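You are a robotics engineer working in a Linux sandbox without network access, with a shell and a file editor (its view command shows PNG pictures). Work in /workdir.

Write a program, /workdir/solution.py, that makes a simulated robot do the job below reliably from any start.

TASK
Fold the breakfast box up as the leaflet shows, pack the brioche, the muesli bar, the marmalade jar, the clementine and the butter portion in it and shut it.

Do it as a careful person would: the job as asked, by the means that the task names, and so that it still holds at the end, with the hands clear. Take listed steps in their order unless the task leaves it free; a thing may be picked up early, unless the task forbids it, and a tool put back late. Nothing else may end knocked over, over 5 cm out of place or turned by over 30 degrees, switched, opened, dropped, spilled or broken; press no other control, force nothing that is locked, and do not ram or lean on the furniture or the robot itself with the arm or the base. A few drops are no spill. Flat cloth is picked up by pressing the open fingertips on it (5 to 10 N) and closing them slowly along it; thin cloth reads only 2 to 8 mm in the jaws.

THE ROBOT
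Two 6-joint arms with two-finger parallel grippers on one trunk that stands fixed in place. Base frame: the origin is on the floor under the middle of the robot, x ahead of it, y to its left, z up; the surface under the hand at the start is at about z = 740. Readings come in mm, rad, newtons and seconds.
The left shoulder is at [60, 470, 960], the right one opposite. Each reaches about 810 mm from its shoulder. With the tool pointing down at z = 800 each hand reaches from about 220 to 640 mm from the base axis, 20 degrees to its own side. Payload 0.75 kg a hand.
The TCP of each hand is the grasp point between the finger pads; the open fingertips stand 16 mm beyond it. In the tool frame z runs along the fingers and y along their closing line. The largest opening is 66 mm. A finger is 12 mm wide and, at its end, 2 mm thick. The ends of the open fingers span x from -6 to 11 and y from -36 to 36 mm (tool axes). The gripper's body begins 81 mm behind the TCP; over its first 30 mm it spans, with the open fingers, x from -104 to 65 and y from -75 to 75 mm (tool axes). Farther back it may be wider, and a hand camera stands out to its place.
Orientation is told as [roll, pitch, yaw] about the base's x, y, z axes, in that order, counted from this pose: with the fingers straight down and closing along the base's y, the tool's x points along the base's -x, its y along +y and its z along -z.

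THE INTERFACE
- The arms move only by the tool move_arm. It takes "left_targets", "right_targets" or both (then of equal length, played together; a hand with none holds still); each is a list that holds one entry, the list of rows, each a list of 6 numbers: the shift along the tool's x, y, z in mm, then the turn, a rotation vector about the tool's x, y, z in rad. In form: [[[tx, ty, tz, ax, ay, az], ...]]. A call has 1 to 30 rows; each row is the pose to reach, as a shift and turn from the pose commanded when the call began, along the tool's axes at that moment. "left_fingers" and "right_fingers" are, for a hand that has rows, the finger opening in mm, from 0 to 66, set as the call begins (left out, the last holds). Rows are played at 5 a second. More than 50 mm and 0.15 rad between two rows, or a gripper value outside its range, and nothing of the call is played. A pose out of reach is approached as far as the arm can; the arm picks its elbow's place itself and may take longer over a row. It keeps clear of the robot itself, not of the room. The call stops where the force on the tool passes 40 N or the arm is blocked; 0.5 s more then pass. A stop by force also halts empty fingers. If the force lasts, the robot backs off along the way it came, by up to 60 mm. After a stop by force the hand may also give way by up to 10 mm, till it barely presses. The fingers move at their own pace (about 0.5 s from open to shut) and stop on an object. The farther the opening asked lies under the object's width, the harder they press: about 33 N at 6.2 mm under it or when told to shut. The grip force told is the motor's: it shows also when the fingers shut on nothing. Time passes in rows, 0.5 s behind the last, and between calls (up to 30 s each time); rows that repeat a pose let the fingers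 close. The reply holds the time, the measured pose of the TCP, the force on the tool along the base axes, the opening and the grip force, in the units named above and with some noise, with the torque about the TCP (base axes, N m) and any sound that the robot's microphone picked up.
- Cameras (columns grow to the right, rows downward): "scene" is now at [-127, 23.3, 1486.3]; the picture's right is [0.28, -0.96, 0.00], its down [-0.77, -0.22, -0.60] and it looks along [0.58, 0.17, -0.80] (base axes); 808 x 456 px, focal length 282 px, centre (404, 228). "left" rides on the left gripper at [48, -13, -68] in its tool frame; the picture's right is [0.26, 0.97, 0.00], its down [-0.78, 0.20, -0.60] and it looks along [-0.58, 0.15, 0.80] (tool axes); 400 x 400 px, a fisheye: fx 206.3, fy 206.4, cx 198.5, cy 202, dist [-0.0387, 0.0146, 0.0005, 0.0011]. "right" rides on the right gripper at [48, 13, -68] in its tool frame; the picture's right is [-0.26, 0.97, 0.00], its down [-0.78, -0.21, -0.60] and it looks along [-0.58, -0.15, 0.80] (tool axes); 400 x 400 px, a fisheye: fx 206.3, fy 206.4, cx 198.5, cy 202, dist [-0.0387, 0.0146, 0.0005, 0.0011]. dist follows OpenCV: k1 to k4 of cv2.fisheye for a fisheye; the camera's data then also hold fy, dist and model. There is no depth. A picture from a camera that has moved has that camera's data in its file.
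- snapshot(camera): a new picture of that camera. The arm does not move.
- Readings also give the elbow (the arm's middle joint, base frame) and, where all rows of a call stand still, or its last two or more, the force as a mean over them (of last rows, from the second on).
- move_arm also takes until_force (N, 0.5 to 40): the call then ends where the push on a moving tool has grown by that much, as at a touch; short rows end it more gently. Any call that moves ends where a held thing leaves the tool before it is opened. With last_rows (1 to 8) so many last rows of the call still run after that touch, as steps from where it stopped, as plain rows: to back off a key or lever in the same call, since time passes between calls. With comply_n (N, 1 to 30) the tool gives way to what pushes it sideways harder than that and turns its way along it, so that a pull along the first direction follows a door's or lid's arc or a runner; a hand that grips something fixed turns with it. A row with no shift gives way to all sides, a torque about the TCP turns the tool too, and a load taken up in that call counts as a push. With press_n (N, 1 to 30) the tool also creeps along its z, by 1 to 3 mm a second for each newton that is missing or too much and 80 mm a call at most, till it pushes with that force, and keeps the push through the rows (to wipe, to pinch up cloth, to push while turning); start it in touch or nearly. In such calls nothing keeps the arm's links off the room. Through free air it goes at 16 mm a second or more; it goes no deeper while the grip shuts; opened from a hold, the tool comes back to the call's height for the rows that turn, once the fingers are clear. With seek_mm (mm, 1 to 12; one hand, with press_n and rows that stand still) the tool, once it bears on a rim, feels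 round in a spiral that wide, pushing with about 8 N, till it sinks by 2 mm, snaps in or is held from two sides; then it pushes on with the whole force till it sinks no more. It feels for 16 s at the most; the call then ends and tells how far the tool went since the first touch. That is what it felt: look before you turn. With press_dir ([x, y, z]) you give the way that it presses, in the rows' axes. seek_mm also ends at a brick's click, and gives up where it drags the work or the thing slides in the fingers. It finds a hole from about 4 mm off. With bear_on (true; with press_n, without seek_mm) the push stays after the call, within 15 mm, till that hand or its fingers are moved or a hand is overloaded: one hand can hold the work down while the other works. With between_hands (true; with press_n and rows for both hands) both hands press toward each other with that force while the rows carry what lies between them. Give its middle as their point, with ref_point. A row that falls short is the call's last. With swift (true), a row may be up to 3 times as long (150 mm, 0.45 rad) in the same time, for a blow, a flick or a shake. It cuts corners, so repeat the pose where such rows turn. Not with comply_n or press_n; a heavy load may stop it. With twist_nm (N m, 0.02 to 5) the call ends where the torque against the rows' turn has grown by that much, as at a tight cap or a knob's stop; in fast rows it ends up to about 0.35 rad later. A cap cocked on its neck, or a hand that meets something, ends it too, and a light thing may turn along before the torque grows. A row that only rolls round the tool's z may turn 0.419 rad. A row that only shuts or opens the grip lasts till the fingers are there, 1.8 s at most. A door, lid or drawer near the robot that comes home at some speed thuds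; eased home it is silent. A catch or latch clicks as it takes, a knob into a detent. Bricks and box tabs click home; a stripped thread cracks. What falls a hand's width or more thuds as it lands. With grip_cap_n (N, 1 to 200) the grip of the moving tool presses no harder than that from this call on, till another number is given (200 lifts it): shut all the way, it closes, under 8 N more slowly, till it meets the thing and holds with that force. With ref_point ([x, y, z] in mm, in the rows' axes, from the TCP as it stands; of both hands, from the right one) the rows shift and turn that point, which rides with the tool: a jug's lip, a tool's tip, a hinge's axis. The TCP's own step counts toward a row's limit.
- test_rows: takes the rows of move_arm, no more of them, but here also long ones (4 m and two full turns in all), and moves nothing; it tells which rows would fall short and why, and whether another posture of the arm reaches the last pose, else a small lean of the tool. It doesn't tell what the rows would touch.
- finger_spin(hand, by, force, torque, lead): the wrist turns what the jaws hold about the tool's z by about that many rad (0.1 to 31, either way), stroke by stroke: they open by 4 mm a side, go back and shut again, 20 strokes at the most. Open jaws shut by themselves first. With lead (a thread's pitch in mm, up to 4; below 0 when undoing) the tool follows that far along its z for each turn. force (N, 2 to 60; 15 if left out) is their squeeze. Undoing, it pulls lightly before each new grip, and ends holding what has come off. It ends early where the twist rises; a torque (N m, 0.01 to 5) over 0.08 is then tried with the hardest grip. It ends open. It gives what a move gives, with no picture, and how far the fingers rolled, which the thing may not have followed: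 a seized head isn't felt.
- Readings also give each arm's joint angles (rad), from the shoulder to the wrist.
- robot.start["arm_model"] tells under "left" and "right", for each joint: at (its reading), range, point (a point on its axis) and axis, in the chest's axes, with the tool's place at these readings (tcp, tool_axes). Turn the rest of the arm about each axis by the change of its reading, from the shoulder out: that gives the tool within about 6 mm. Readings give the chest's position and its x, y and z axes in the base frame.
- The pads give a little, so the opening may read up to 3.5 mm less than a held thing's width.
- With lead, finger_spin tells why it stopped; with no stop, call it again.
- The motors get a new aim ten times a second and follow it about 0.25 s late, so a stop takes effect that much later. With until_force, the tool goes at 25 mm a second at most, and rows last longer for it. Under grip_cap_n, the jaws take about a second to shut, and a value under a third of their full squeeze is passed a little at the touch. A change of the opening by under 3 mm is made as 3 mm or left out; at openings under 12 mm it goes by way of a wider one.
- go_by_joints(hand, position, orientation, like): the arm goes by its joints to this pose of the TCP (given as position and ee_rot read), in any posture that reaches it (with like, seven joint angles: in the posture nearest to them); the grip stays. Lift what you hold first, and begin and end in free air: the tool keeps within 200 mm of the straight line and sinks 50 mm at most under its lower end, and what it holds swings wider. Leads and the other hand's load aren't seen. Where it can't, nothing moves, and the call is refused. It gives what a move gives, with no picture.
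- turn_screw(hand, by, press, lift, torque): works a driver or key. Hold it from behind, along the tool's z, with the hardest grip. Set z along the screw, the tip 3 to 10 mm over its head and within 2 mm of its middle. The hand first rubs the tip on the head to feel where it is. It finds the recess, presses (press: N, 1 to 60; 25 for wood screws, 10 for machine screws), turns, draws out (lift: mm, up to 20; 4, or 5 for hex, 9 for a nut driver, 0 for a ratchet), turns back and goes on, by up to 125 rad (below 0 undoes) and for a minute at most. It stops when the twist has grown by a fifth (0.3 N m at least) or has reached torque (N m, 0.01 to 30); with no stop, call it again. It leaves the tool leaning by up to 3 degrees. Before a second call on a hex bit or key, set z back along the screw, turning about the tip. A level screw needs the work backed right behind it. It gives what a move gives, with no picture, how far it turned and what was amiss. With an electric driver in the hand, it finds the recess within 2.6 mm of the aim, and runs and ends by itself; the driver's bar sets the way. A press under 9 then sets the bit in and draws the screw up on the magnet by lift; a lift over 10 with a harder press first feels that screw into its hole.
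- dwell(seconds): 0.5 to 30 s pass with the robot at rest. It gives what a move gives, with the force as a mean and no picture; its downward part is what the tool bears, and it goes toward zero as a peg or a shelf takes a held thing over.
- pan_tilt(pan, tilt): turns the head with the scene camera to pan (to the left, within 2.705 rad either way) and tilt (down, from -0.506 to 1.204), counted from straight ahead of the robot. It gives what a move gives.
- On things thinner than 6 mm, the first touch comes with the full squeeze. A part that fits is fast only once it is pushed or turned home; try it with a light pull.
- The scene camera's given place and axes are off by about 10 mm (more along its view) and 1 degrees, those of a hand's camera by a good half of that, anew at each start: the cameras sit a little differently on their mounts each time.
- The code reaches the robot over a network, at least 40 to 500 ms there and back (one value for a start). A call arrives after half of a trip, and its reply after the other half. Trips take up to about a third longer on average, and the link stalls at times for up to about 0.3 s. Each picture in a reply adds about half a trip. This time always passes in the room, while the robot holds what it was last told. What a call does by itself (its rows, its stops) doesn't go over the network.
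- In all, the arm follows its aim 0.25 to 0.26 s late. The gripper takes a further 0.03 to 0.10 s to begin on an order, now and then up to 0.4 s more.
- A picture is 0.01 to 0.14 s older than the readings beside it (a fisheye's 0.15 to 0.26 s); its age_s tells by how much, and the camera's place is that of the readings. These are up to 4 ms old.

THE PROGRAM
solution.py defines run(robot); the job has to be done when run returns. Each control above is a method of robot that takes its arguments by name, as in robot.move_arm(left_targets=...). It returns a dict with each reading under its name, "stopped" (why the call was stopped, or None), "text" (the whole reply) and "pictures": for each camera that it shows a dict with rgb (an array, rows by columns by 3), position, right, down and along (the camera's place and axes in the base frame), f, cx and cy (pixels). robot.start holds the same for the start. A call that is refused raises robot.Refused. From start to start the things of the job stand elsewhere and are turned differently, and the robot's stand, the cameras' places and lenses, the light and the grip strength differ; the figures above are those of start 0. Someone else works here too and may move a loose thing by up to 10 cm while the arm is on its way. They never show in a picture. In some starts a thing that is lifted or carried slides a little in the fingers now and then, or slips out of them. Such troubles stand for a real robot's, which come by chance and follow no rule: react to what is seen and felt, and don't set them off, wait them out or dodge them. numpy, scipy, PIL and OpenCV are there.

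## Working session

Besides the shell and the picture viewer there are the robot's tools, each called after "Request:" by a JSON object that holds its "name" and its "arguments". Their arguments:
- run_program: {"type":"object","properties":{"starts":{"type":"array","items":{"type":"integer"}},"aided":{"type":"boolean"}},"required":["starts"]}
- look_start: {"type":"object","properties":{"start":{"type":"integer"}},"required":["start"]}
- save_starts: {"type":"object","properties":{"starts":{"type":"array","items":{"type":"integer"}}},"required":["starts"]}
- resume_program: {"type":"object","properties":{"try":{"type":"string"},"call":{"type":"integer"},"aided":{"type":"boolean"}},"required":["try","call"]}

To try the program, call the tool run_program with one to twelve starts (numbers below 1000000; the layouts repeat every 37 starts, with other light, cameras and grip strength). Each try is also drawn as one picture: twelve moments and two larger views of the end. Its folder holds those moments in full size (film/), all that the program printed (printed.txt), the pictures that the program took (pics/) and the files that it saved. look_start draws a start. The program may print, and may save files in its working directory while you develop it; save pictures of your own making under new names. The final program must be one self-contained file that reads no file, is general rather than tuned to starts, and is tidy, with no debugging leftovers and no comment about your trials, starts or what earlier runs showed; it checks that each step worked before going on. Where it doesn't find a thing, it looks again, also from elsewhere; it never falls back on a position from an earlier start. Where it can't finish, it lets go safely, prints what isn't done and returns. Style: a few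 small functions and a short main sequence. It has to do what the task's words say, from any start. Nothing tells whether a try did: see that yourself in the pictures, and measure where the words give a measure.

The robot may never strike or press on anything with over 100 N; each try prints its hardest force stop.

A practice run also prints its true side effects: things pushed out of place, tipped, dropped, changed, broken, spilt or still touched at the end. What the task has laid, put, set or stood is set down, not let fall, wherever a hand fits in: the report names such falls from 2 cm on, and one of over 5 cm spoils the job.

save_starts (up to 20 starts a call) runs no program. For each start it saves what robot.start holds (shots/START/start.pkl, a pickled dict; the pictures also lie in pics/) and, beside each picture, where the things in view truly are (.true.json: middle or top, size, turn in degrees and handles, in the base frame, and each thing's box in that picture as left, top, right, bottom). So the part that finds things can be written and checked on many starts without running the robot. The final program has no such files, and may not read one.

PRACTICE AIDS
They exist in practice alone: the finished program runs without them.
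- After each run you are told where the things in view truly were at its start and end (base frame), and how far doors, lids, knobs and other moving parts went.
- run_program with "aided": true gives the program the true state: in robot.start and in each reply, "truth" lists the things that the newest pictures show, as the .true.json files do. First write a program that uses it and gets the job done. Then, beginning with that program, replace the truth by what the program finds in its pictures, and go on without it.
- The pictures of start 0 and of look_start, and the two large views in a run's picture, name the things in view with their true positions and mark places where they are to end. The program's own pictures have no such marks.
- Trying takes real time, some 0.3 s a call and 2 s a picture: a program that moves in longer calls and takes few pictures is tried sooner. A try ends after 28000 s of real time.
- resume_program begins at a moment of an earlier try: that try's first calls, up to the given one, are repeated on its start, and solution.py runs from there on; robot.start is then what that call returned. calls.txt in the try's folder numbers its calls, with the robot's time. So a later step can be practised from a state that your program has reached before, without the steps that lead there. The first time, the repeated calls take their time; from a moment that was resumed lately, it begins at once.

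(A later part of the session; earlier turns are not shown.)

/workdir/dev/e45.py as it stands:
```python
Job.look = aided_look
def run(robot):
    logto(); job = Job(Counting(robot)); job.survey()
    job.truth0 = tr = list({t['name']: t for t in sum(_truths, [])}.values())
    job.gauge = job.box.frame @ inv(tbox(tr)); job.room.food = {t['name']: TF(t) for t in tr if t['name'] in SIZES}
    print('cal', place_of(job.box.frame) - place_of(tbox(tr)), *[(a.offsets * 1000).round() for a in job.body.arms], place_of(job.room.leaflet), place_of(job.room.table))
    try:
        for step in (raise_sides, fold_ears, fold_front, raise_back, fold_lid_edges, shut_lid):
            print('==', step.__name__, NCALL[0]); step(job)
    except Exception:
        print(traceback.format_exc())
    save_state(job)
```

```bash
cd /workdir && wc -l dev/p*.py dev/aid.py dev/dbg.py dev/e45.py mk && cat mk && cat dev/p1_arm.py
```

```text
  295 dev/p1_arm.py
   77 dev/p2_box.py
   62 dev/p3_room.py
  327 dev/p4_see.py
  215 dev/p5_fold.py
   86 dev/p6_front.py
  104 dev/p7_lid.py
   46 dev/p8_job.py
   20 dev/plan0.py
   39 dev/aid.py
   62 dev/dbg.py
   12 dev/e45.py
    2 mk
 1347 total
#!/bin/sh
cd /workdir; cat dev/p1_arm.py dev/p2_box.py dev/p3_room.py dev/p4_see.py dev/p5_fold.py dev/p6_front.py dev/p7_lid.py dev/p8_job.py dev/dbg.py dev/aid.py "$@" > solution.py
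import re
from functools import lru_cache

import cv2
import numpy as np
from scipy.optimize import least_squares
from scipy.spatial import ConvexHull
from scipy.spatial.transform import Rotation

# ---------------------------------------------------------------- geometry (mm, rad)

UP = np.array([0.0, 0.0, 1.0])
DEG = np.pi / 180


class Trouble(Exception):
    """A step that cannot be completed."""


def unit(v):
    v = np.asarray(v, float)
    return v / (np.linalg.norm(v, axis=-1, keepdims=True) + 1e-12)


def rx(a):
    c, s = np.cos(a), np.sin(a)
    return np.array([[1, 0, 0], [0, c, -s], [0, s, c]])


def ry(a):
    c, s = np.cos(a), np.sin(a)
    return np.array([[c, 0, s], [0, 1, 0], [-s, 0, c]])


def rz(a):
    c, s = np.cos(a), np.sin(a)
    return np.array([[c, -s, 0], [s, c, 0], [0, 0, 1]])


def pose(p=(0, 0, 0), R=np.eye(3)):
    T = np.eye(4)
    T[:3, :3], T[:3, 3] = R, p
    return T


def inv(T):
    return pose(-T[:3, :3].T @ T[:3, 3], T[:3, :3].T)


def apply(T, points):
    return np.asarray(points, float) @ T[:3, :3].T + T[:3, 3]


def turn(point, axis, angle):
    """The rigid motion that turns about a line."""
    R = cv2.Rodrigues(unit(axis) * angle)[0]
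    return pose(point - R @ point, R)


def nudge(d):
    """A small rigid motion: a shift, and a turn given as mm at 200 mm."""
    return pose(d[:3], cv2.Rodrigues(np.asarray(d[3:6], float) / 200)[0])


def rotvec(R):
    return Rotation.from_matrix(R).as_rotvec()


def blend(A, B, t):
    R = A[:3, :3] @ cv2.Rodrigues(rotvec(A[:3, :3].T @ B[:3, :3]) * t)[0]
    return pose(A[:3, 3] + (B[:3, 3] - A[:3, 3]) * t, R)


def separation(A, B):
    """The distance and the angle between two poses."""
    return np.linalg.norm([B[:3, 3] - A[:3, 3], rotvec(A[:3, :3].T @ B[:3, :3])], axis=1)


def raised(T, dz):
    return pose((0, 0, dz)) @ T


# ---------------------------------------------------------------- arms

DOWN = np.diag([-1.0, 1.0, -1.0])
TIP = pose((4, 0, 16))                  # all hand poses are of the point between the fingertips
FLIPS = np.eye(4), np.diag([-1.0, -1.0, 1.0, 1.0])      # a hand works the same either way round
UPPER_ARM, FOREARM, WRIST, CRANK = 305.9, 300.0, 199.8, 0.196
Q_LOW = np.array([-3.05, -1.81, 0.30, -3.05, 0.12, -3.05])
Q_HIGH = np.array([3.05, 1.2217, 3.10, 3.05, 2.199, 3.05])
STIFFNESS = np.array([64.0, 265.0, 227.0, 70.0, 30.0, 10.0])     # of the joints, N m/rad


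def drawn_up(q):
    return np.array([q[0], 0.04, 1.44, 0.0, 1.66, q[5]])


def backed(T, distance):
    return T @ pose((0, 0, -distance))


class Arm:
    """One arm: its kinematics, its calibration and what it was last told."""

    def __init__(self, name, start):
        self.name, self.side = name, 1 if name == "right" else -1
        self.shoulder = np.array([60.0, -470.0 * self.side, 960.0])
        self.offsets, self.mount = np.zeros(6), MOUNTS[name]
        self.read(start)
        self.resync()

    def read(self, reply):
        R = Rotation.from_euler("xyz", reply[self.name + "_ee_rot"]).as_matrix() @ DOWN
        self.reading = pose(reply[self.name + "_position"], R)
        self.q = self.joints(self.reading)
        self.opening = reply[self.name + "_opening"]
        self.force = np.array(reply[self.name + "_contact_force"])

    def resync(self):
        """Takes the measured pose as the commanded one, as the robot does after a stop."""
        self.told, self.goal, self.checks = self.reading, self.q, 0
        self.heading, self.strain = np.zeros(6), np.zeros(6)

    def observe(self):
        """Corrects the record of the commanded pose by where the arm came to rest in free air."""
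        self.checks += 1
        self.told = blend(self.told, self.forward(self.q + self.lead(self.goal)), max(0.15, 1 / (self.checks + 0.2)))

    def forward(self, q):
        waist = rz(self.side * q[0])
        fore = waist @ ry(q[1] + q[2])
        R = fore @ rz(self.side * q[3]) @ ry(q[4]) @ rz(self.side * q[5])
        elbow = self.shoulder + (waist @ ry(q[1] + CRANK))[:, 2] * UPPER_ARM
        return pose(elbow + fore[:, 2] * FOREARM + R[:, 2] * WRIST, R)

    def joints(self, T):
        """The joint angles for a pose of the TCP, or for a stack of poses."""
        w = T[..., :3, 3] - T[..., :3, 2] * WRIST - self.shoulder
        waist = np.arctan2(w[..., 1], w[..., 0])
        bend = np.arccos(np.clip(((w * w).sum(-1) - UPPER_ARM ** 2 - FOREARM ** 2) / (2 * UPPER_ARM * FOREARM), -1, 1))
        lift = np.arctan2(np.hypot(w[..., 0], w[..., 1]), w[..., 2])
        lift -= np.arctan2(FOREARM * np.sin(bend), UPPER_ARM + FOREARM * np.cos(bend))
        level = (T[..., 0, :3] + 1j * T[..., 1, :3]) * np.exp(-1j * waist)[..., None]
        steep = (T[..., 2, :3] + 1j * level.real) * np.exp(-1j * (lift + bend))[..., None]
        return np.stack([self.side * waist, lift - CRANK, bend + CRANK,
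                         self.side * np.arctan2(level.imag[..., 2], steep.imag[..., 2]),
                         np.arccos(np.clip(steep.real[..., 2], -1, 1)),
                         self.side * np.arctan2(steep.real[..., 1], -steep.real[..., 0])], -1)

    def tip_at(self, q):
        return self.forward(q + self.offsets) @ TIP

    def joints_for(self, tip):
        return self.joints(tip @ inv(TIP)) - self.offsets

    def slack(self, tip):
        """How far the nearest joint is from its end in this pose."""
        q = self.joints_for(tip)
        return np.minimum(q - Q_LOW, Q_HIGH - q).min(-1)

    @property
    def tip(self):
        return self.tip_at(self.q)

    @property
    def aim(self):
        return self.tip_at(self.goal)

    def lead(self, q):
        """How far the joints trail their aim through friction and weight, on their present heading."""
        elbow = UPPER_ARM * np.sin(q[1] + CRANK)
        hand = np.linalg.norm((apply(self.forward(q), (0, 0, -WRIST / 2)) - self.shoulder)[:2])
        load = (elbow + hand) / 1000 - 0.7
        friction = np.array([1.8, 14 + 14.4 * load, 6.6, 3.4, 3.2, 3.0])
        sag = np.array([0, -7.2 - 21.8 * load, 9.5 - 0.047 * (hand - elbow), 0, 0, 0])
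        return (friction * self.heading + sag) / 1000

    def strain_for(self, q, force):
        """How far the soft joints must be aimed beyond q for the fingertips to exert this force."""
        here = self.tip_at(q)[:3, 3]
        return np.array([(self.tip_at(q + d)[:3, 3] - here) @ force for d in np.eye(6) / 1000]) / STIFFNESS

    def legs(self, path, step):
        """For each leg of a path of poses or (pose, force) pairs: the rows that it needs, its poses, its strains."""
        last, strain = self.aim, self.strain
        for point in path:
            T, force = point if isinstance(point, tuple) else (point, np.zeros(3))
            more = self.strain_for(self.joints_for(T), force) - strain
            span = max(*separation(last, T) / (step, min(0.1, step / 80)), np.abs(more).max() / 0.04)
            yield max(1, int(np.ceil(span))), last, T, strain, more
            last, strain = T, strain + more

    def leg_steps(self, n, start, end, strain, more):
        return [(self.joints_for(blend(start, end, t)), strain + more * t) for t in np.arange(1, n + 1) / n]

    def steps(self, path, step):
        return [s for leg in self.legs(path, step) for s in self.leg_steps(*leg)]

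    def swing(self, postures):
        """Steps that turn all joints evenly from the present aim through these joint angles."""
        out = []
        for start, end in zip([self.goal, *postures], postures):
            poses = [self.forward(q) for q in np.linspace(start, end, 21)]
            pace = np.max([separation(A, B) / (34, 0.115) for A, B in zip(poses, poses[1:])])
            out += [(q, np.zeros(6)) for q in np.linspace(start, end, 2 + int(20 * pace))[1:]]
        return out

    def rejoining(self, steps):
        """These steps, after a stop has put the arm off them."""
        return [tuple(s) for s in np.linspace((self.goal, self.strain), steps[0], 4)[1:-1]] + steps

    def rows(self, steps):
        """Rows of move_arm for these steps, each leading by the joints' friction."""
        base, rows = inv(self.told), []
        for q, strain in steps:
            self.heading = np.clip(self.heading + 500 * (q + strain - self.goal - self.strain), -1, 1)
            self.goal, self.strain, wanted = q, strain, self.forward(q + strain + self.lead(q))
            self.told = blend(self.told, wanted, 1 / max(1, *separation(self.told, wanted) / (48, 0.144)))
            D = base @ self.told
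            rows.append([float(x) for x in (*D[:3, 3], *rotvec(D[:3, :3]))])
        return rows


class Body:
    """The robot: both arms and the cameras."""

    def __init__(self, robot):
        self.robot, self.reply = robot, robot.start
        self.arms = self.left, self.right = Arm("left", robot.start), Arm("right", robot.start)

    def take(self, reply):
        self.reply = reply
        self.left.read(reply)
        self.right.read(reply)

    def play(self, steps, fingers={}, free=False, **options):
        """Plays lists of steps, one for each moving arm. Tells whether they ran to their end."""
        count = max(len(s) for s in steps.values())
        steps = {arm: s + s[-1:] * (count - len(s)) for arm, s in steps.items()}
        while any(steps.values()):
            call = dict(options)
            for arm in steps:
                call[arm.name + "_targets"] = [arm.rows(steps[arm][:30])]
                if fingers.get(arm) is not None:
                    call[arm.name + "_fingers"] = float(fingers[arm])
            self.take(self.robot.move_arm(**call))
            if not self.reply["stopped"] and "out of reach" not in self.reply["text"]:
                steps = {arm: s[30:] for arm, s in steps.items()}
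                continue
            for arm in steps:
                arm.resync()
            slip = re.search(r"row (\d+).*left the tool", self.reply["text"])
            if not slip:
                return False
            steps = {arm: arm.rejoining(s[int(slip[1]) - 1:]) for arm, s in steps.items()}
        if free:
            for arm in steps:
                arm.observe()
        return True

    def move(self, arm, path, step=30, fingers=None, **options):
        return self.play({arm: arm.steps(path, step)}, {arm: fingers}, **options)

    def together(self, paths, step=30, fingers={}, **options):
        """Moves both arms in step through paths of equal length."""
        steps = {arm: [] for arm in paths}
        for legs in zip(*(arm.legs(path, step) for arm, path in paths.items())):
            for arm, leg in zip(paths, legs):
                steps[arm] += arm.leg_steps(max(other[0] for other in legs), *leg[1:])
        return self.play(steps, fingers, **options)

    def travel(self, arm, T, fingers=None):
        """Takes a hand to a pose by way of a drawn-up posture that clears everything on the table."""
        q = arm.joints_for(T)
        return self.play({arm: arm.swing([drawn_up(arm.goal), drawn_up(q), q])}, {arm: fingers}, True, grip_cap_n=200)

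    def retire(self, arm):
        """Draws an arm up and turns it out of the way."""
        aside = drawn_up(np.r_[0.15, arm.goal[1:]])
        return self.play({arm: arm.swing([drawn_up(arm.goal), aside])}, free=True)

    def grip(self, arm, opening, force=200, rows=3):
        return self.play({arm: [(arm.goal, arm.strain)] * rows}, {arm: opening}, grip_cap_n=force)

    def wait(self, seconds):
        self.take(self.robot.dwell(seconds=seconds))

    def picture(self, camera):
        return self.robot.snapshot(camera=camera)["pictures"][camera]


def reaching(arm, p, tilt):
    """A hand at p that points away from its shoulder by this many degrees and closes level."""
    d = np.asarray(p) - arm.shoulder
    return pose(p, rz(np.arctan2(d[1], d[0])) @ ry(-tilt * DEG) @ DOWN)
```

```bash
cd /workdir && cat dev/p2_box.py dev/p3_room.py
```

```text
# ---------------------------------------------------------------- the box
# Its frame lies on the table under the middle of the floor: y points to the front wall, x to the far side.

TABLE, TABLE_SIZE, CARD = 740.0, (710.0, 1220.0), 3.0


def mirrored(half):
    return half + [(-x, y) for x, y in half[::-1]]


PANELS = {      # name: parent, a point of the crease, the way that the panel runs from it, outline
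    "floor": (None, (0, 0), (1, 0), mirrored([(101.5, -96.6), (101.5, 96.6)])),
    "front": ("floor", (0, 96.6), (0, 1), mirrored([(101.5, 96.6), (101.5, 154.6)])),
    "top": ("front", (0, 154.6), (0, 1), mirrored([(98.7, 154.6), (98.7, 161.5)])),
    "inner": ("top", (0, 161.5), (0, 1), mirrored([(98.7, 161.5), (95.9, 217.7), (73.7, 217.7), (73.7, 220.7),
                                                   (40.5, 220.7), (40.5, 217.7)])),
    "back": ("floor", (0, -96.6), (0, -1), mirrored([(101.5, -154.6), (101.5, -96.6)])),
    "lid": ("back", (0, -154.6), (0, -1), mirrored([(97, -337.6), (97, -154.6)])),
    "flap": ("lid", (0, -337.6), (0, -1), mirrored([(80.5, -387.8), (92.5, -337.6)])),
}
for _side, _x in (("far", 1), ("near", -1)):
    PANELS[_side] = ("floor", (101.5 * _x, 0), (_x, 0),
                     [(x * _x, y) for x, y in ((101.5, -93.2), (159.6, -93.2), (159.6, 93.2), (101.5, 93.2))])
    PANELS[_side + " wing"] = ("lid", (97 * _x, -246), (_x, 0), [(x * _x, y) for x, y in (
        (97, -331.6), (147, -311.7), (147, -216.2), (135, -192.3), (118, -169.7), (97, -159.3))])
    for _end, _y in ((" front ear", 1), (" back ear", -1)):
        PANELS[_side + _end] = (_side, (101.5 * _x, 93.2 * _y), (0, _y), [(x * _x, y * _y) for x, y in (
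            (104, 93.2), (157.7, 93.2), (157.7, 133.2), (147.6, 153.3), (104, 153.3))])
EARS = "far back ear", "near front ear", "near back ear", "far front ear"


@lru_cache(1000)
def folding(name, angle):
    _, point, way, _ = PANELS[name]
    return turn(np.array([*point, CARD / 2]), (way[1], -way[0], 0), angle * DEG)


class Box:
    """Where the box lies and how far each of its creases is bent, in degrees."""

    def __init__(self, frame, angles=None):
        self.frame, self.angles = frame, dict(angles or dict.fromkeys(PANELS, 0.0))

    def placed(self, name):
        """The motion that takes a panel from the drawing of the blank to its place."""
        parent = PANELS[name][0]
        return self.placed(parent) @ folding(name, self.angles[name]) if parent else self.frame

    def frames(self):
        return np.array([self.placed(name) for name in PANELS])

    def folded(self, angles):
        return Box(self.frame, {**self.angles, **angles})

    def outline(self, name, z=CARD / 2):
        return apply(self.placed(name), [(x, y, z) for x, y in PANELS[name][3]])

    def crease(self, name):
        """The frame of a panel's crease: y along it, x the way of the unbent panel, z out of its inner face."""
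        parent, point, way, _ = PANELS[name]
        return self.placed(parent) @ pose((*point, CARD / 2), rz(np.arctan2(way[1], way[0])))


def gripping(x, y, heading):
    """A hand that holds a panel by its faces, in its crease's frame, with the fingers pointing this way (degrees)."""
    return pose((x, y, 0), rz(heading * DEG) @ np.array([[0, 0, 1], [1, 0, 0], [0, 1, 0]]))


def bent(angle):
    return pose(R=ry(-angle * DEG))


def across(p, lean=0.0, tilt=0.0, flip=1):
    """A hand in a crease's frame that closes across the crease, leaning away from it and tilted along it."""
    return pose(p, ry(lean * DEG) @ rx(tilt * DEG) @ rz(-flip * 90 * DEG) @ DOWN)


# ---------------------------------------------------------------- room to work in

HAND = np.array([(x, y, z, 1) for xs, w, zs in (((-32, 24), 75, (-86, -112)), ((-108,), 22, (-101, -151)),
                                                ((61,), 28, (-72, -110)), ((-45, 45), 45, (-260,)))
                 for x in xs for y in (-w, w) for z in zs], float).T
LEAFLET_WIDTH, LEAFLET_HEIGHT, LEAFLET_SLOPE = 420.0, 270.0, 0.45


class Room:
    """What stands round the box: the leaflet, the table with the wall on its right, and the food."""

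    def __init__(self, leaflet, table):
        self.leaflet, self.table, self.food = leaflet, table, {}

    def gap(self, points):
        x, y, z = np.moveaxis(apply(inv(self.leaflet), points), -1, 0)
        leaflet = np.maximum(np.maximum(LEAFLET_SLOPE * z - x, np.abs(y) - LEAFLET_WIDTH / 2), z - LEAFLET_HEIGHT)
        return np.minimum(leaflet, apply(inv(self.table), points)[..., 1])

    def eases(self, arm, path):
        """For each way round of the hand: 1 or more if the path is comfortable, under 0 if it can't be done."""
        out, path = [], np.concatenate([backed(path[..., :1, :, :], 60), path], -3)
        inset, _, height = np.moveaxis(apply(inv(self.table), path[..., :3, 3]), -1, 0)
        backing = np.where(height < 4, inset / 15 - 1.3, np.inf)
        for flip in FLIPS:
            points = np.swapaxes((path @ flip)[..., :3, :] @ HAND, -1, -2)
            platform = np.maximum(points[..., 0] - 180, points[..., 2] - 836)
            gap = np.minimum(np.minimum(self.gap(points) - 5, platform), 20 * (points[..., 2] - TABLE - CARD))
            out.append(np.min([arm.slack(path @ flip) / 0.16, gap.min(-1) / 15, backing], (0, -1)))
        return np.array(out)

    def ease(self, arm, path):
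        return self.eases(arm, path).max(0)

    def easiest(self, box, arm, *plans):
        return max(plans, key=lambda plan: min(self.ease(arm, plan(box)), 1))

    def footing(self, box, frames):
        """Like ease, for the box lying at each of these frames."""
        model = Box(np.eye(4), box.angles)
        rim = np.concatenate([np.linspace(P, np.roll(P, 1, 0), 3, endpoint=False).reshape(-1, 3)
                              for P in map(model.outline, PANELS)])
        points = rim @ np.swapaxes(frames[:, :3, :3], 1, 2) + frames[:, None, :3, 3]
        score = np.minimum((self.gap(points).min(1) - 8) / 15, apply(inv(self.table), points[:, :12])[..., 0].min(1) / 30)
        for food in self.food.values():
            gap = (np.abs(apply(inv(food.frame), points)) - food.size / 2).max(-1).min(1)
            score = np.minimum(score, 0.6 + gap / 100)
        return score

    def best_frame(self, box, tasks, turns):
        """Where the box should lie for these tasks: each is an arm and the plans that it can choose from."""
        frames = np.array([box.frame] + [pose((x, y, TABLE), rz(a * DEG)) for x in range(320, 521, 15)
                                         for y in range(-340, 61, 20) for a in turns])
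        score = np.minimum(self.footing(box, frames), 1)
        for arm, *plans in tasks:
            alive = score > min(score.max() - 0.5, 0)
            eases = [self.ease(arm, frames[alive, None] @ plan(Box(np.eye(4), box.angles))) for plan in plans]
            score[alive] = np.minimum(score[alive], np.max(eases, 0))
        way = np.linalg.norm((frames - box.frame)[:, :2] * (200, 0, 0, 1), axis=(1, 2))
        return frames[np.argmax(score - way / 1500 - 0.2 * (way > 0))]
```

```bash
cd /workdir && cat dev/p4_see.py dev/p8_job.py
```

```text
# ---------------------------------------------------------------- seeing

MOUNTS = {name: pose((47.8, 13.3 * s, -68), Rotation.from_matrix(
    [[-0.256 * s, -0.776, -0.5765], [0.967, -0.205 * s, -0.153 * s], [0, -0.5965, 0.8027]]).as_matrix())
    for name, s in (("left", -1), ("right", 1))}
FINGER_EDGES = (((8.8, 3.4, 13.7), (16.1, 18.9, -22.8), 14), ((-21.5, 5.5, -39.6), (-2.7, 0.4, 12.0), 18),
                ((2.8, 0.0, 16.0), (7.0, 0.1, 16.1), 3))


class View:
    """A picture and the pose of its camera."""

    def __init__(self, picture, frame=None):
        self.lens, self.frame, self.weight = picture, frame, 1.0 if "dist" in picture else 0.3
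        if frame is None:
            axes = np.transpose([picture["right"], picture["down"], picture["along"]])
            self.frame = pose(picture["position"], Rotation.from_matrix(axes).as_matrix())
        self.rgb = cv2.GaussianBlur(np.asarray(picture["rgb"], np.float32), (0, 0), 0.7)
        self.tone = np.log(self.rgb + 12)
        self.brown = self.tone[..., 0] - self.tone[..., 2]

    def project(self, points, frame=None):
        frame, lens = self.frame if frame is None else frame, self.lens
        c = (points - frame[:3, 3]) @ frame[:3, :3]
        scale = 1 / np.maximum(c[..., 2], 1)
        if "dist" in lens:
            r = np.hypot(c[..., 0], c[..., 1]) + 1e-9
            angle = np.arctan2(r, c[..., 2])
            scale = angle * np.polyval([*lens["dist"][::-1], 1], angle ** 2) / r
        return c[..., :2] * scale[..., None] * (lens["f"], lens.get("fy", lens["f"])) + (lens["cx"], lens["cy"])

    def profiles(self, points, outs, reach, frame=None):
        """Lines of pixels across edges, a quarter pixel apart: their places, their colours and their directions."""
        at = self.project(points, frame)
        normals = unit(self.project(points + outs, frame) - at)
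        pixels = at[:, None] + normals[:, None] * np.arange(-reach - 2, reach + 2.1, 0.25)[:, None]
        return pixels, sample(self.rgb, pixels), normals


def sample(image, pixels):
    """The values of an image at an array of pixels; 0 outside it."""
    flat = pixels.reshape(-1, 2).astype(np.float32)
    block = np.resize(flat, (len(flat) // 4096 + 1, 4096, 2))
    values = cv2.remap(image, block, None, cv2.INTER_LINEAR)
    return values.reshape(-1, *image.shape[2:])[:len(flat)].reshape(pixels.shape[:-1] + image.shape[2:])


def grid(*axes):
    return np.stack(np.meshgrid(*axes, indexing="ij"), -1).reshape(-1, len(axes)).astype(float)


def lying(places):
    """Frames on the table for places given as x, y and degrees."""
    x, y, a = np.moveaxis(np.asarray(places, float), -1, 0)
    c, s, o = np.cos(a * DEG), np.sin(a * DEG), 0 * a
    return np.moveaxis([[c, -s, o, x], [s, c, o, y], [o, o, o + 1, o + TABLE], [o, o, o, o + 1]], (0, 1), (-2, -1))


def place_of(frame):
    return np.r_[frame[:2, 3], np.arctan2(frame[1, 0], frame[0, 0]) / DEG]


def spread(places, points):
    frames = lying(places)
    return points @ np.swapaxes(frames[:, :3, :3], 1, 2) + frames[:, None, :3, 3]


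def search(score, middle, span, step, rounds=3):
    """The parameters with the best score, on ever finer grids."""
    middle, span, step = (np.array(v, float) for v in (middle, span, step))
    for _ in range(rounds):
        trials = middle + grid(*(np.arange(-n, n + 1) for n in np.round(span / step))) * step
        scores = np.concatenate([score(part) for part in np.array_split(trials, len(trials) // 2000 + 1)])
        middle, span, step = trials[scores.argmax()], np.minimum(span, step), step / 3
    return middle, scores.max()


def strongest(strength, pixels, least):
    """For each profile the pixel of its strongest edge, and whether that is a clear one."""
    best, most = strength.argmax(1), strength.max(1)
    near = np.abs(np.arange(strength.shape[1]) - best[:, None]) < 8
    weights = near * np.maximum(strength - 0.7 * most[:, None], 1e-6)
    found = (pixels[:, 8:-8] * weights[..., None]).sum(1) / weights.sum(1, keepdims=True)
    return found, (most > least) & (best > 1) & (best < strength.shape[1] - 2)


def finger_points(opening):
    """Points on the fingers' edges in the tool's axes, and the directions of these edges."""
    lines = [(np.linspace(a, b, n) + (0, opening / 2, 0))[::s] * (1, s, 1) for s in (-1, 1) for a, b, n in FINGER_EDGES]
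    return np.concatenate(lines), np.concatenate([unit(np.gradient(line, axis=0)) for line in lines])


def match_fingers(view, mount, opening, reach):
    points, along = finger_points(opening)
    pixels, colours, normals = view.profiles(points, unit(np.cross(along, points - mount[:3, 3])), reach, mount)
    grey = colours.mean(-1)
    found, clear = strongest((grey[:, 16:] - grey[:, :-16]) * (grey[:, :-16] < 110), pixels, 15)
    return points[clear], found[clear], normals[clear]


def rim_points():
    """Points along the edges of all panels: the panel's number, the point, the way out of the panel, the edge's way."""
    rows = []
    for number, (*_, outline) in enumerate(PANELS.values()):
        corners = np.c_[outline, np.full(len(outline), CARD / 2)]
        for a, b in zip(corners, np.roll(corners, 1, 0)):
            out, n = np.cross(unit(b - a), UP), int(np.linalg.norm(b - a) / 5)
            out *= np.sign(out @ (a - corners.mean(0)))
            rows += [(number, a + (b - a) * t, out, unit(b - a)) for t in (np.arange(n) + 0.5) / max(n, 1)]
    return [np.array(column) for column in zip(*rows)]


RIM_PANEL, RIM_POINT, RIM_OUT, RIM_ALONG = rim_points()
HULLS = [ConvexHull(outline).equations for *_, outline in PANELS.values()]


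def carried(frames, vectors, shift=1):
    return np.einsum("nij,nj->ni", frames[:, :3, :3], vectors) + shift * frames[:, :3, 3]


def first_hit(frames, eye, points):
    """How far along each line of sight the first panel is met, the point being at 1."""
    nearest = np.full(len(points), np.inf)
    for frame, hull in zip(frames, HULLS):
        start, rays = apply(inv(frame), eye), (points - eye) @ frame[:3, :3]
        for z in (0.3, CARD - 0.3):
            t = (z - start[2]) / (rays[:, 2] + 1e-9)
            inside = ((start[:2] + rays[:, :2] * t[:, None]) @ hull[:, :2].T + hull[:, 2]).max(1) < 0
            nearest = np.where(inside & (t > 0), np.minimum(nearest, t), nearest)
    return nearest


def contours(box, view):
    """The box's edges as a view shows them: panels, places in these, places, ways out, and which have no card behind."""
    frames, eye = box.frames(), view.frame[:3, 3]
    own = frames[RIM_PANEL]
    outs = unit(np.cross(carried(own, RIM_POINT) - eye, carried(own, RIM_ALONG, 0)))
    outs *= np.sign((outs * carried(own, RIM_OUT, 0)).sum(1, keepdims=True))
    local = RIM_POINT + UP * CARD / 2 * np.sign((outs * own[:, :3, 2]).sum(1, keepdims=True))
    points = carried(own, local)
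    distance = np.linalg.norm(points - eye, axis=1, keepdims=True)
    beside = np.concatenate([points + outs * d for d in (0.5, 4.5, 4.5 + 2 * distance / view.lens["f"])])
    depth = (first_hit(frames, eye, beside).reshape(3, -1).min(0) - 1) * distance[:, 0]
    free = depth > 20
    return RIM_PANEL[free], local[free], points[free], outs[free], np.isinf(depth[free])


def match_card(view, box, reach):
    """Finds the box's edges within so many pixels of where they should be; also gives the panels of those it misses."""
    panels, local, points, outs, outermost = contours(box, view)
    pixels, colours, normals = view.profiles(points, outs, reach)
    total, blue = colours.sum(-1), colours[..., 2]
    brown = (colours[..., 0] - blue) / (total + 10)
    fitting = np.where(outermost[:, None], brown[:, :-16] - brown[:, 16:] > 0.06, np.minimum(brown[:, :-16], brown[:, 16:]) > 0.11)
    found, clear = strongest((blue[:, 12:-4] - blue[:, 4:-12]) * fitting * (total[:, 16:] > 120), pixels, 6)
    hidden = ((total < 230) & (brown < 0.11)).any(1)
    return panels[clear], local[clear], found[clear], normals[clear], panels[~clear & ~hidden & outermost]


def misfit(view, frame, points, found, normals):
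    return ((view.project(points, frame) - found) * normals).sum(1)


def solve(errors, x, spreads, scale):
    """Robust least squares in pixels; each parameter is expected within its spread of 0."""
    for _ in range(4):
        r = errors(x)
        J = np.array([(errors(x + d) - r) * 100 for d in np.eye(len(x)) / 100]).T
        weights = 1 / (scale ** 2 + r ** 2)
        x = x - np.linalg.solve(J.T * weights @ J + np.diag(spreads ** -2.0), J.T * weights @ r + x / spreads ** 2)
    return x


def find_blank(view):
    """The frame of the flat blank in a view of the whole table, and how well it stands out."""
    *_, points, outs, _ = contours(Box(np.eye(4)), View(view.lens, pose((0, 0, 800))))
    brown = cv2.GaussianBlur(view.brown, (0, 0), 2)

    def score(places):
        inner, outer = (sample(brown, view.project(spread(places, (points + d * outs)[::6]))) for d in (-14, 14))
        return np.clip(inner - outer, -0.3, 0.3).mean(1)
    place, best = search(score, (430, -120, 0), (250, 450, 180), (22, 22, 6))
    return lying(place), best


def find_leaflet(view):
    """The frame at the foot of the leaflet, from its ten brown drawings."""
    def on_sheet(*rows):
        return np.array([(s * 0.5, y, s * 0.866) for s, ys in rows for y in ys])
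    columns = (-154, -51, 51, 154)
    drawings = on_sheet((50, (-120, -102, -84, 84, 102, 120)), (146, columns), (233, columns))
    gaps = on_sheet((50, (-185, -20, 20, 185)), (100, columns), (192, columns), (280, columns))
    brown = cv2.GaussianBlur(view.brown, (0, 0), 2)

    def score(places):
        inner, outer = (sample(brown, view.project(spread(places, points))) for points in (drawings, gaps))
        paper = np.median(outer, 1, keepdims=True)
        return np.minimum(inner - paper, 0.4).mean(1) - np.abs(outer - paper).mean(1)
    return lying(search(score, (700, -150, 0), (250, 600, 30), (20, 20, 6))[0])


def find_table(view):
    """The frame at the near right corner of the table."""
    depth, width = TABLE_SIZE
    sides = [((150, width, 0), (depth - 30, width, 0), (0, 1, 0)), ((150, 0, 0), (depth - 30, 0, 0), (0, -1, 0)),
             ((depth, 30, 0), (depth, width - 30, 0), (1.5, 0, 0))]
    tone = cv2.GaussianBlur(view.tone, (0, 0), 1.5)

    def score(places):
        inner, outer = (sample(tone, view.project(spread(places, np.concatenate(
            [np.linspace(a, b, 16) + d * np.array(out) for a, b, out in sides])))) for d in (-14, 10))
        return np.sqrt(np.minimum(np.abs(inner - outer).max(-1), 0.4)).mean(1)
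    return lying(search(score, (200, -850, 0), (170, 350, 16), (17, 14, 2))[0])


def find_mount(arm, shots):
    """Roughly how far a hand's camera sits off its place, from the fingers in its pictures."""
    def score(shifts):
        total, mount = 0, MOUNTS[arm.name]
        for view, _, opening in shots:
            points, along = finger_points(opening)
            outs = unit(np.cross(along, points - mount[:3, 3]))
            inner, outer = (sample(view.tone, view.project(points + d * outs - shifts[:, None], mount)) for d in (-1, 1))
            total = total + np.clip((outer - inner).mean(-1), -0.5, 0.6).mean(1)
        return total
    return search(score, (0, 0, 0), (15, 15, 15), (1.5, 1.5, 1.5), 2)[0]


def calibrate(scene, blank, shots):
    """Fits the blank, the head camera and each arm's joint offsets and camera to the outlines of card and fingers."""
    given = scene.frame

    def adopt(x):
        scene.frame = given @ nudge(x[3:9])
        for arm, part in zip(shots, x[9:].reshape(-1, 12)):
            arm.offsets, mount = part[:6] / 200, MOUNTS[arm.name]
            arm.mount = pose(mount[:3, 3] + part[6:9], nudge(part[6:])[:3, :3] @ mount[:3, :3])
            for view, q, _ in shots[arm]:
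                view.frame = arm.forward(q + arm.offsets) @ arm.mount
        return Box(lying(place_of(blank) + x[:3]))

    def errors(x):
        frame = adopt(x).frame
        return np.concatenate([misfit(view, None, apply(frame, local), *rest) for view, (_, local, *rest, _) in cards] +
                              [misfit(view, arm.mount, *match) for arm, view, match in fingers])

    views = [scene] + [shot[0] for arm in shots for shot in shots[arm]]
    x = np.concatenate([np.zeros(9)] + [np.r_[np.zeros(6), find_mount(arm, shots[arm]), 0, 0, 0] for arm in shots])
    spreads = np.array([20, 20, 2, 10, 10, 15, 3, 3, 3] + [4, 3, 3, 9, 9, 9, 5, 5, 5, 1.5, 1.5, 1.5] * len(shots))
    for reach in (45, 35, 25, 16, 10, 6, 4, 3, 3):
        box = adopt(x)
        cards = [(view, match_card(view, box, min(reach, 8) if view is scene else reach)) for view in views]
        fingers = [(arm, view, match_fingers(view, arm.mount, opening, min(reach - 1, 6)))
                   for arm in shots for view, _, opening in shots[arm]]
        x = solve(errors, x, spreads, reach / 6)
    box = adopt(x)
    return box, [(np.abs(misfit(view, None, apply(box.frame, local), *rest)) < 1).sum() for view, (_, local, *rest, _) in cards]


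def shift_box(box, views, span):
    """The box moved, within this span, to where its outline stands out best."""
    rims = []
    for view in views:
        *_, points, outs, outermost = contours(box, view)
        rims.append([apply(inv(box.frame), (points + d * outs)[outermost][::5]) for d in (-7, 7)])

    def score(places):
        total = 0
        for view, rim in zip(views, rims):
            inner, outer = (view.project(spread(places, points)) for points in rim)
            step = np.clip(sample(view.brown, inner) - sample(view.brown, outer), -0.3, 0.3)
            total = total + (step * (sample(view.rgb[..., 2], outer) > 70)).sum(1)
        return total
    return Box(lying(search(score, place_of(box.frame), (span, span, span / 4), (9, 9, 3), 2)[0]), box.angles)


def fit_box(box, views, doubts, reaches):
    """Fits the box's place and creases to its edges, sought within these reaches (mm); doubts are in degrees."""
    names = list(PANELS)

    def model(x):
        return Box(lying(place_of(box.frame) + x[:3]), {n: box.angles[n] + d for n, d in zip(names, x[3:])})

    def errors(x):
        frames = model(x).frames()
        return np.concatenate([misfit(view, pose(d[:3]) @ view.frame @ nudge(d * (0, 0, 0, 1, 1, 1)),
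                                      carried(frames[panels], local), found, normals) * view.weight
                               for view, d, (panels, local, found, normals, _) in zip(views, x[18:].reshape(-1, 6), matches)])

    spreads = np.concatenate([(20, 20, 5), [doubts.get(n, 0.1 if abs(box.angles[n]) < 1 else 1) for n in names]] +
                             [[0.1, 0.1, 0.3] + [0.1] * 3 if "dist" in view.lens else [3, 3, 3] + [0.1] * 3 for view in views])
    x = np.zeros(len(spreads))
    for reach in reaches:
        matches = [match_card(view, model(x), max(3, 1.3 * reach * view.weight)) for view in views]
        x = solve(errors, x, spreads, max(0.5, reach / 6))
    return model(x)


def support(box, views):
    """For each panel, how many points of its edges are seen in their place and how many are not."""
    seen, missed, frames = np.zeros(len(PANELS)), np.zeros(len(PANELS)), box.frames()
    for view in views:
        panels, local, found, normals, others = match_card(view, box, 3)
        close = np.exp(-(misfit(view, None, carried(frames[panels], local), found, normals) / 3) ** 2)
        np.add.at(seen, panels, close)
        np.add.at(missed, others, 1)
    return seen, missed


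def likeliest(boxes, views):
    return max(boxes, key=lambda box: np.subtract(*support(box, views)).sum())


def track(box, views, ranges):
    """The box as these views show it; ranges name the creases that may be anywhere between two angles."""
    fits = []
    for span in (0, 54, 135):
        fits.append(fit_box(shift_box(box, views, span), views, dict.fromkeys(ranges, 5), (12, 6, 3)))
        seen, missed = support(fits[-1], views)
        if seen.sum() > max(150, 4 * missed.sum()):
            break
    box = likeliest(fits, views)
    for name, (low, high) in ranges.items():
        box = likeliest([box] + [box.folded({name: angle}) for angle in np.arange(low, high, 4)], views)
    return fit_box(box, views, dict.fromkeys(ranges, 5), (4, 2))


# ---------------------------------------------------------------- the job

def outlooks(arm, target):
    """Varied poses of a hand, well above the table, from which its camera sees the target."""
    way = (target - arm.shoulder)[:2]
    far = np.clip(np.linalg.norm(way) - 30, 420, 610)
    for radius, swing, height, tilt, roll in ((280, 0, 290, (far - 400) / 7, 0), (far - 40, 14, 200, 20, -85),
                                              (far, 0, 110, 25, -20), (far - 40, -12, 200, 20, 60), (far, 0, 230, 45, 145)):
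        p = arm.shoulder[:2] + radius * rz(swing * DEG)[:2, :2] @ unit(way)
        yield reaching(arm, (min(p[0], 460), p[1], TABLE + height), tilt) @ pose(R=rz(-roll * DEG))


class Job:
    """The robot and what it knows of the room and the box."""

    def __init__(self, robot):
        self.body, self.room, self.box, self.head = Body(robot), None, None, None

    def view(self, arm=None):
        if arm is None:
            return View(self.body.picture("scene"), self.head)
        self.body.wait(0.5)
        return View(self.body.picture(arm.name), arm.forward(arm.q + arm.offsets) @ arm.mount)

    def survey(self):
        body = self.body
        body.play({arm: arm.swing([drawn_up(arm.goal), drawn_up(np.eye(6)[0] * 0.15)]) for arm in body.arms}, free=True)
        for pan in (-0.1, -0.5, 0.3):
            body.robot.pan_tilt(pan=pan, tilt=0.85)
            body.wait(0.5)
            scene = self.view()
            blank, clearness = find_blank(scene)
            if clearness > 0.12:
                break
        else:
            raise Trouble("the blank is not to be seen")
        shots = {arm: [] for arm in body.arms}
        for arm in body.arms:
            for T in outlooks(arm, apply(blank, (0, 40, 0))):
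                body.play({arm: arm.swing([arm.joints_for(T)])}, {arm: 66}, True)
                shots[arm].append((self.view(arm), arm.q, arm.opening))
            body.retire(arm)
        self.box, counts = calibrate(scene, blank, shots); self.shots = shots; self.scene = scene
        self.head, self.room = scene.frame, Room(find_leaflet(scene), find_table(scene))
```

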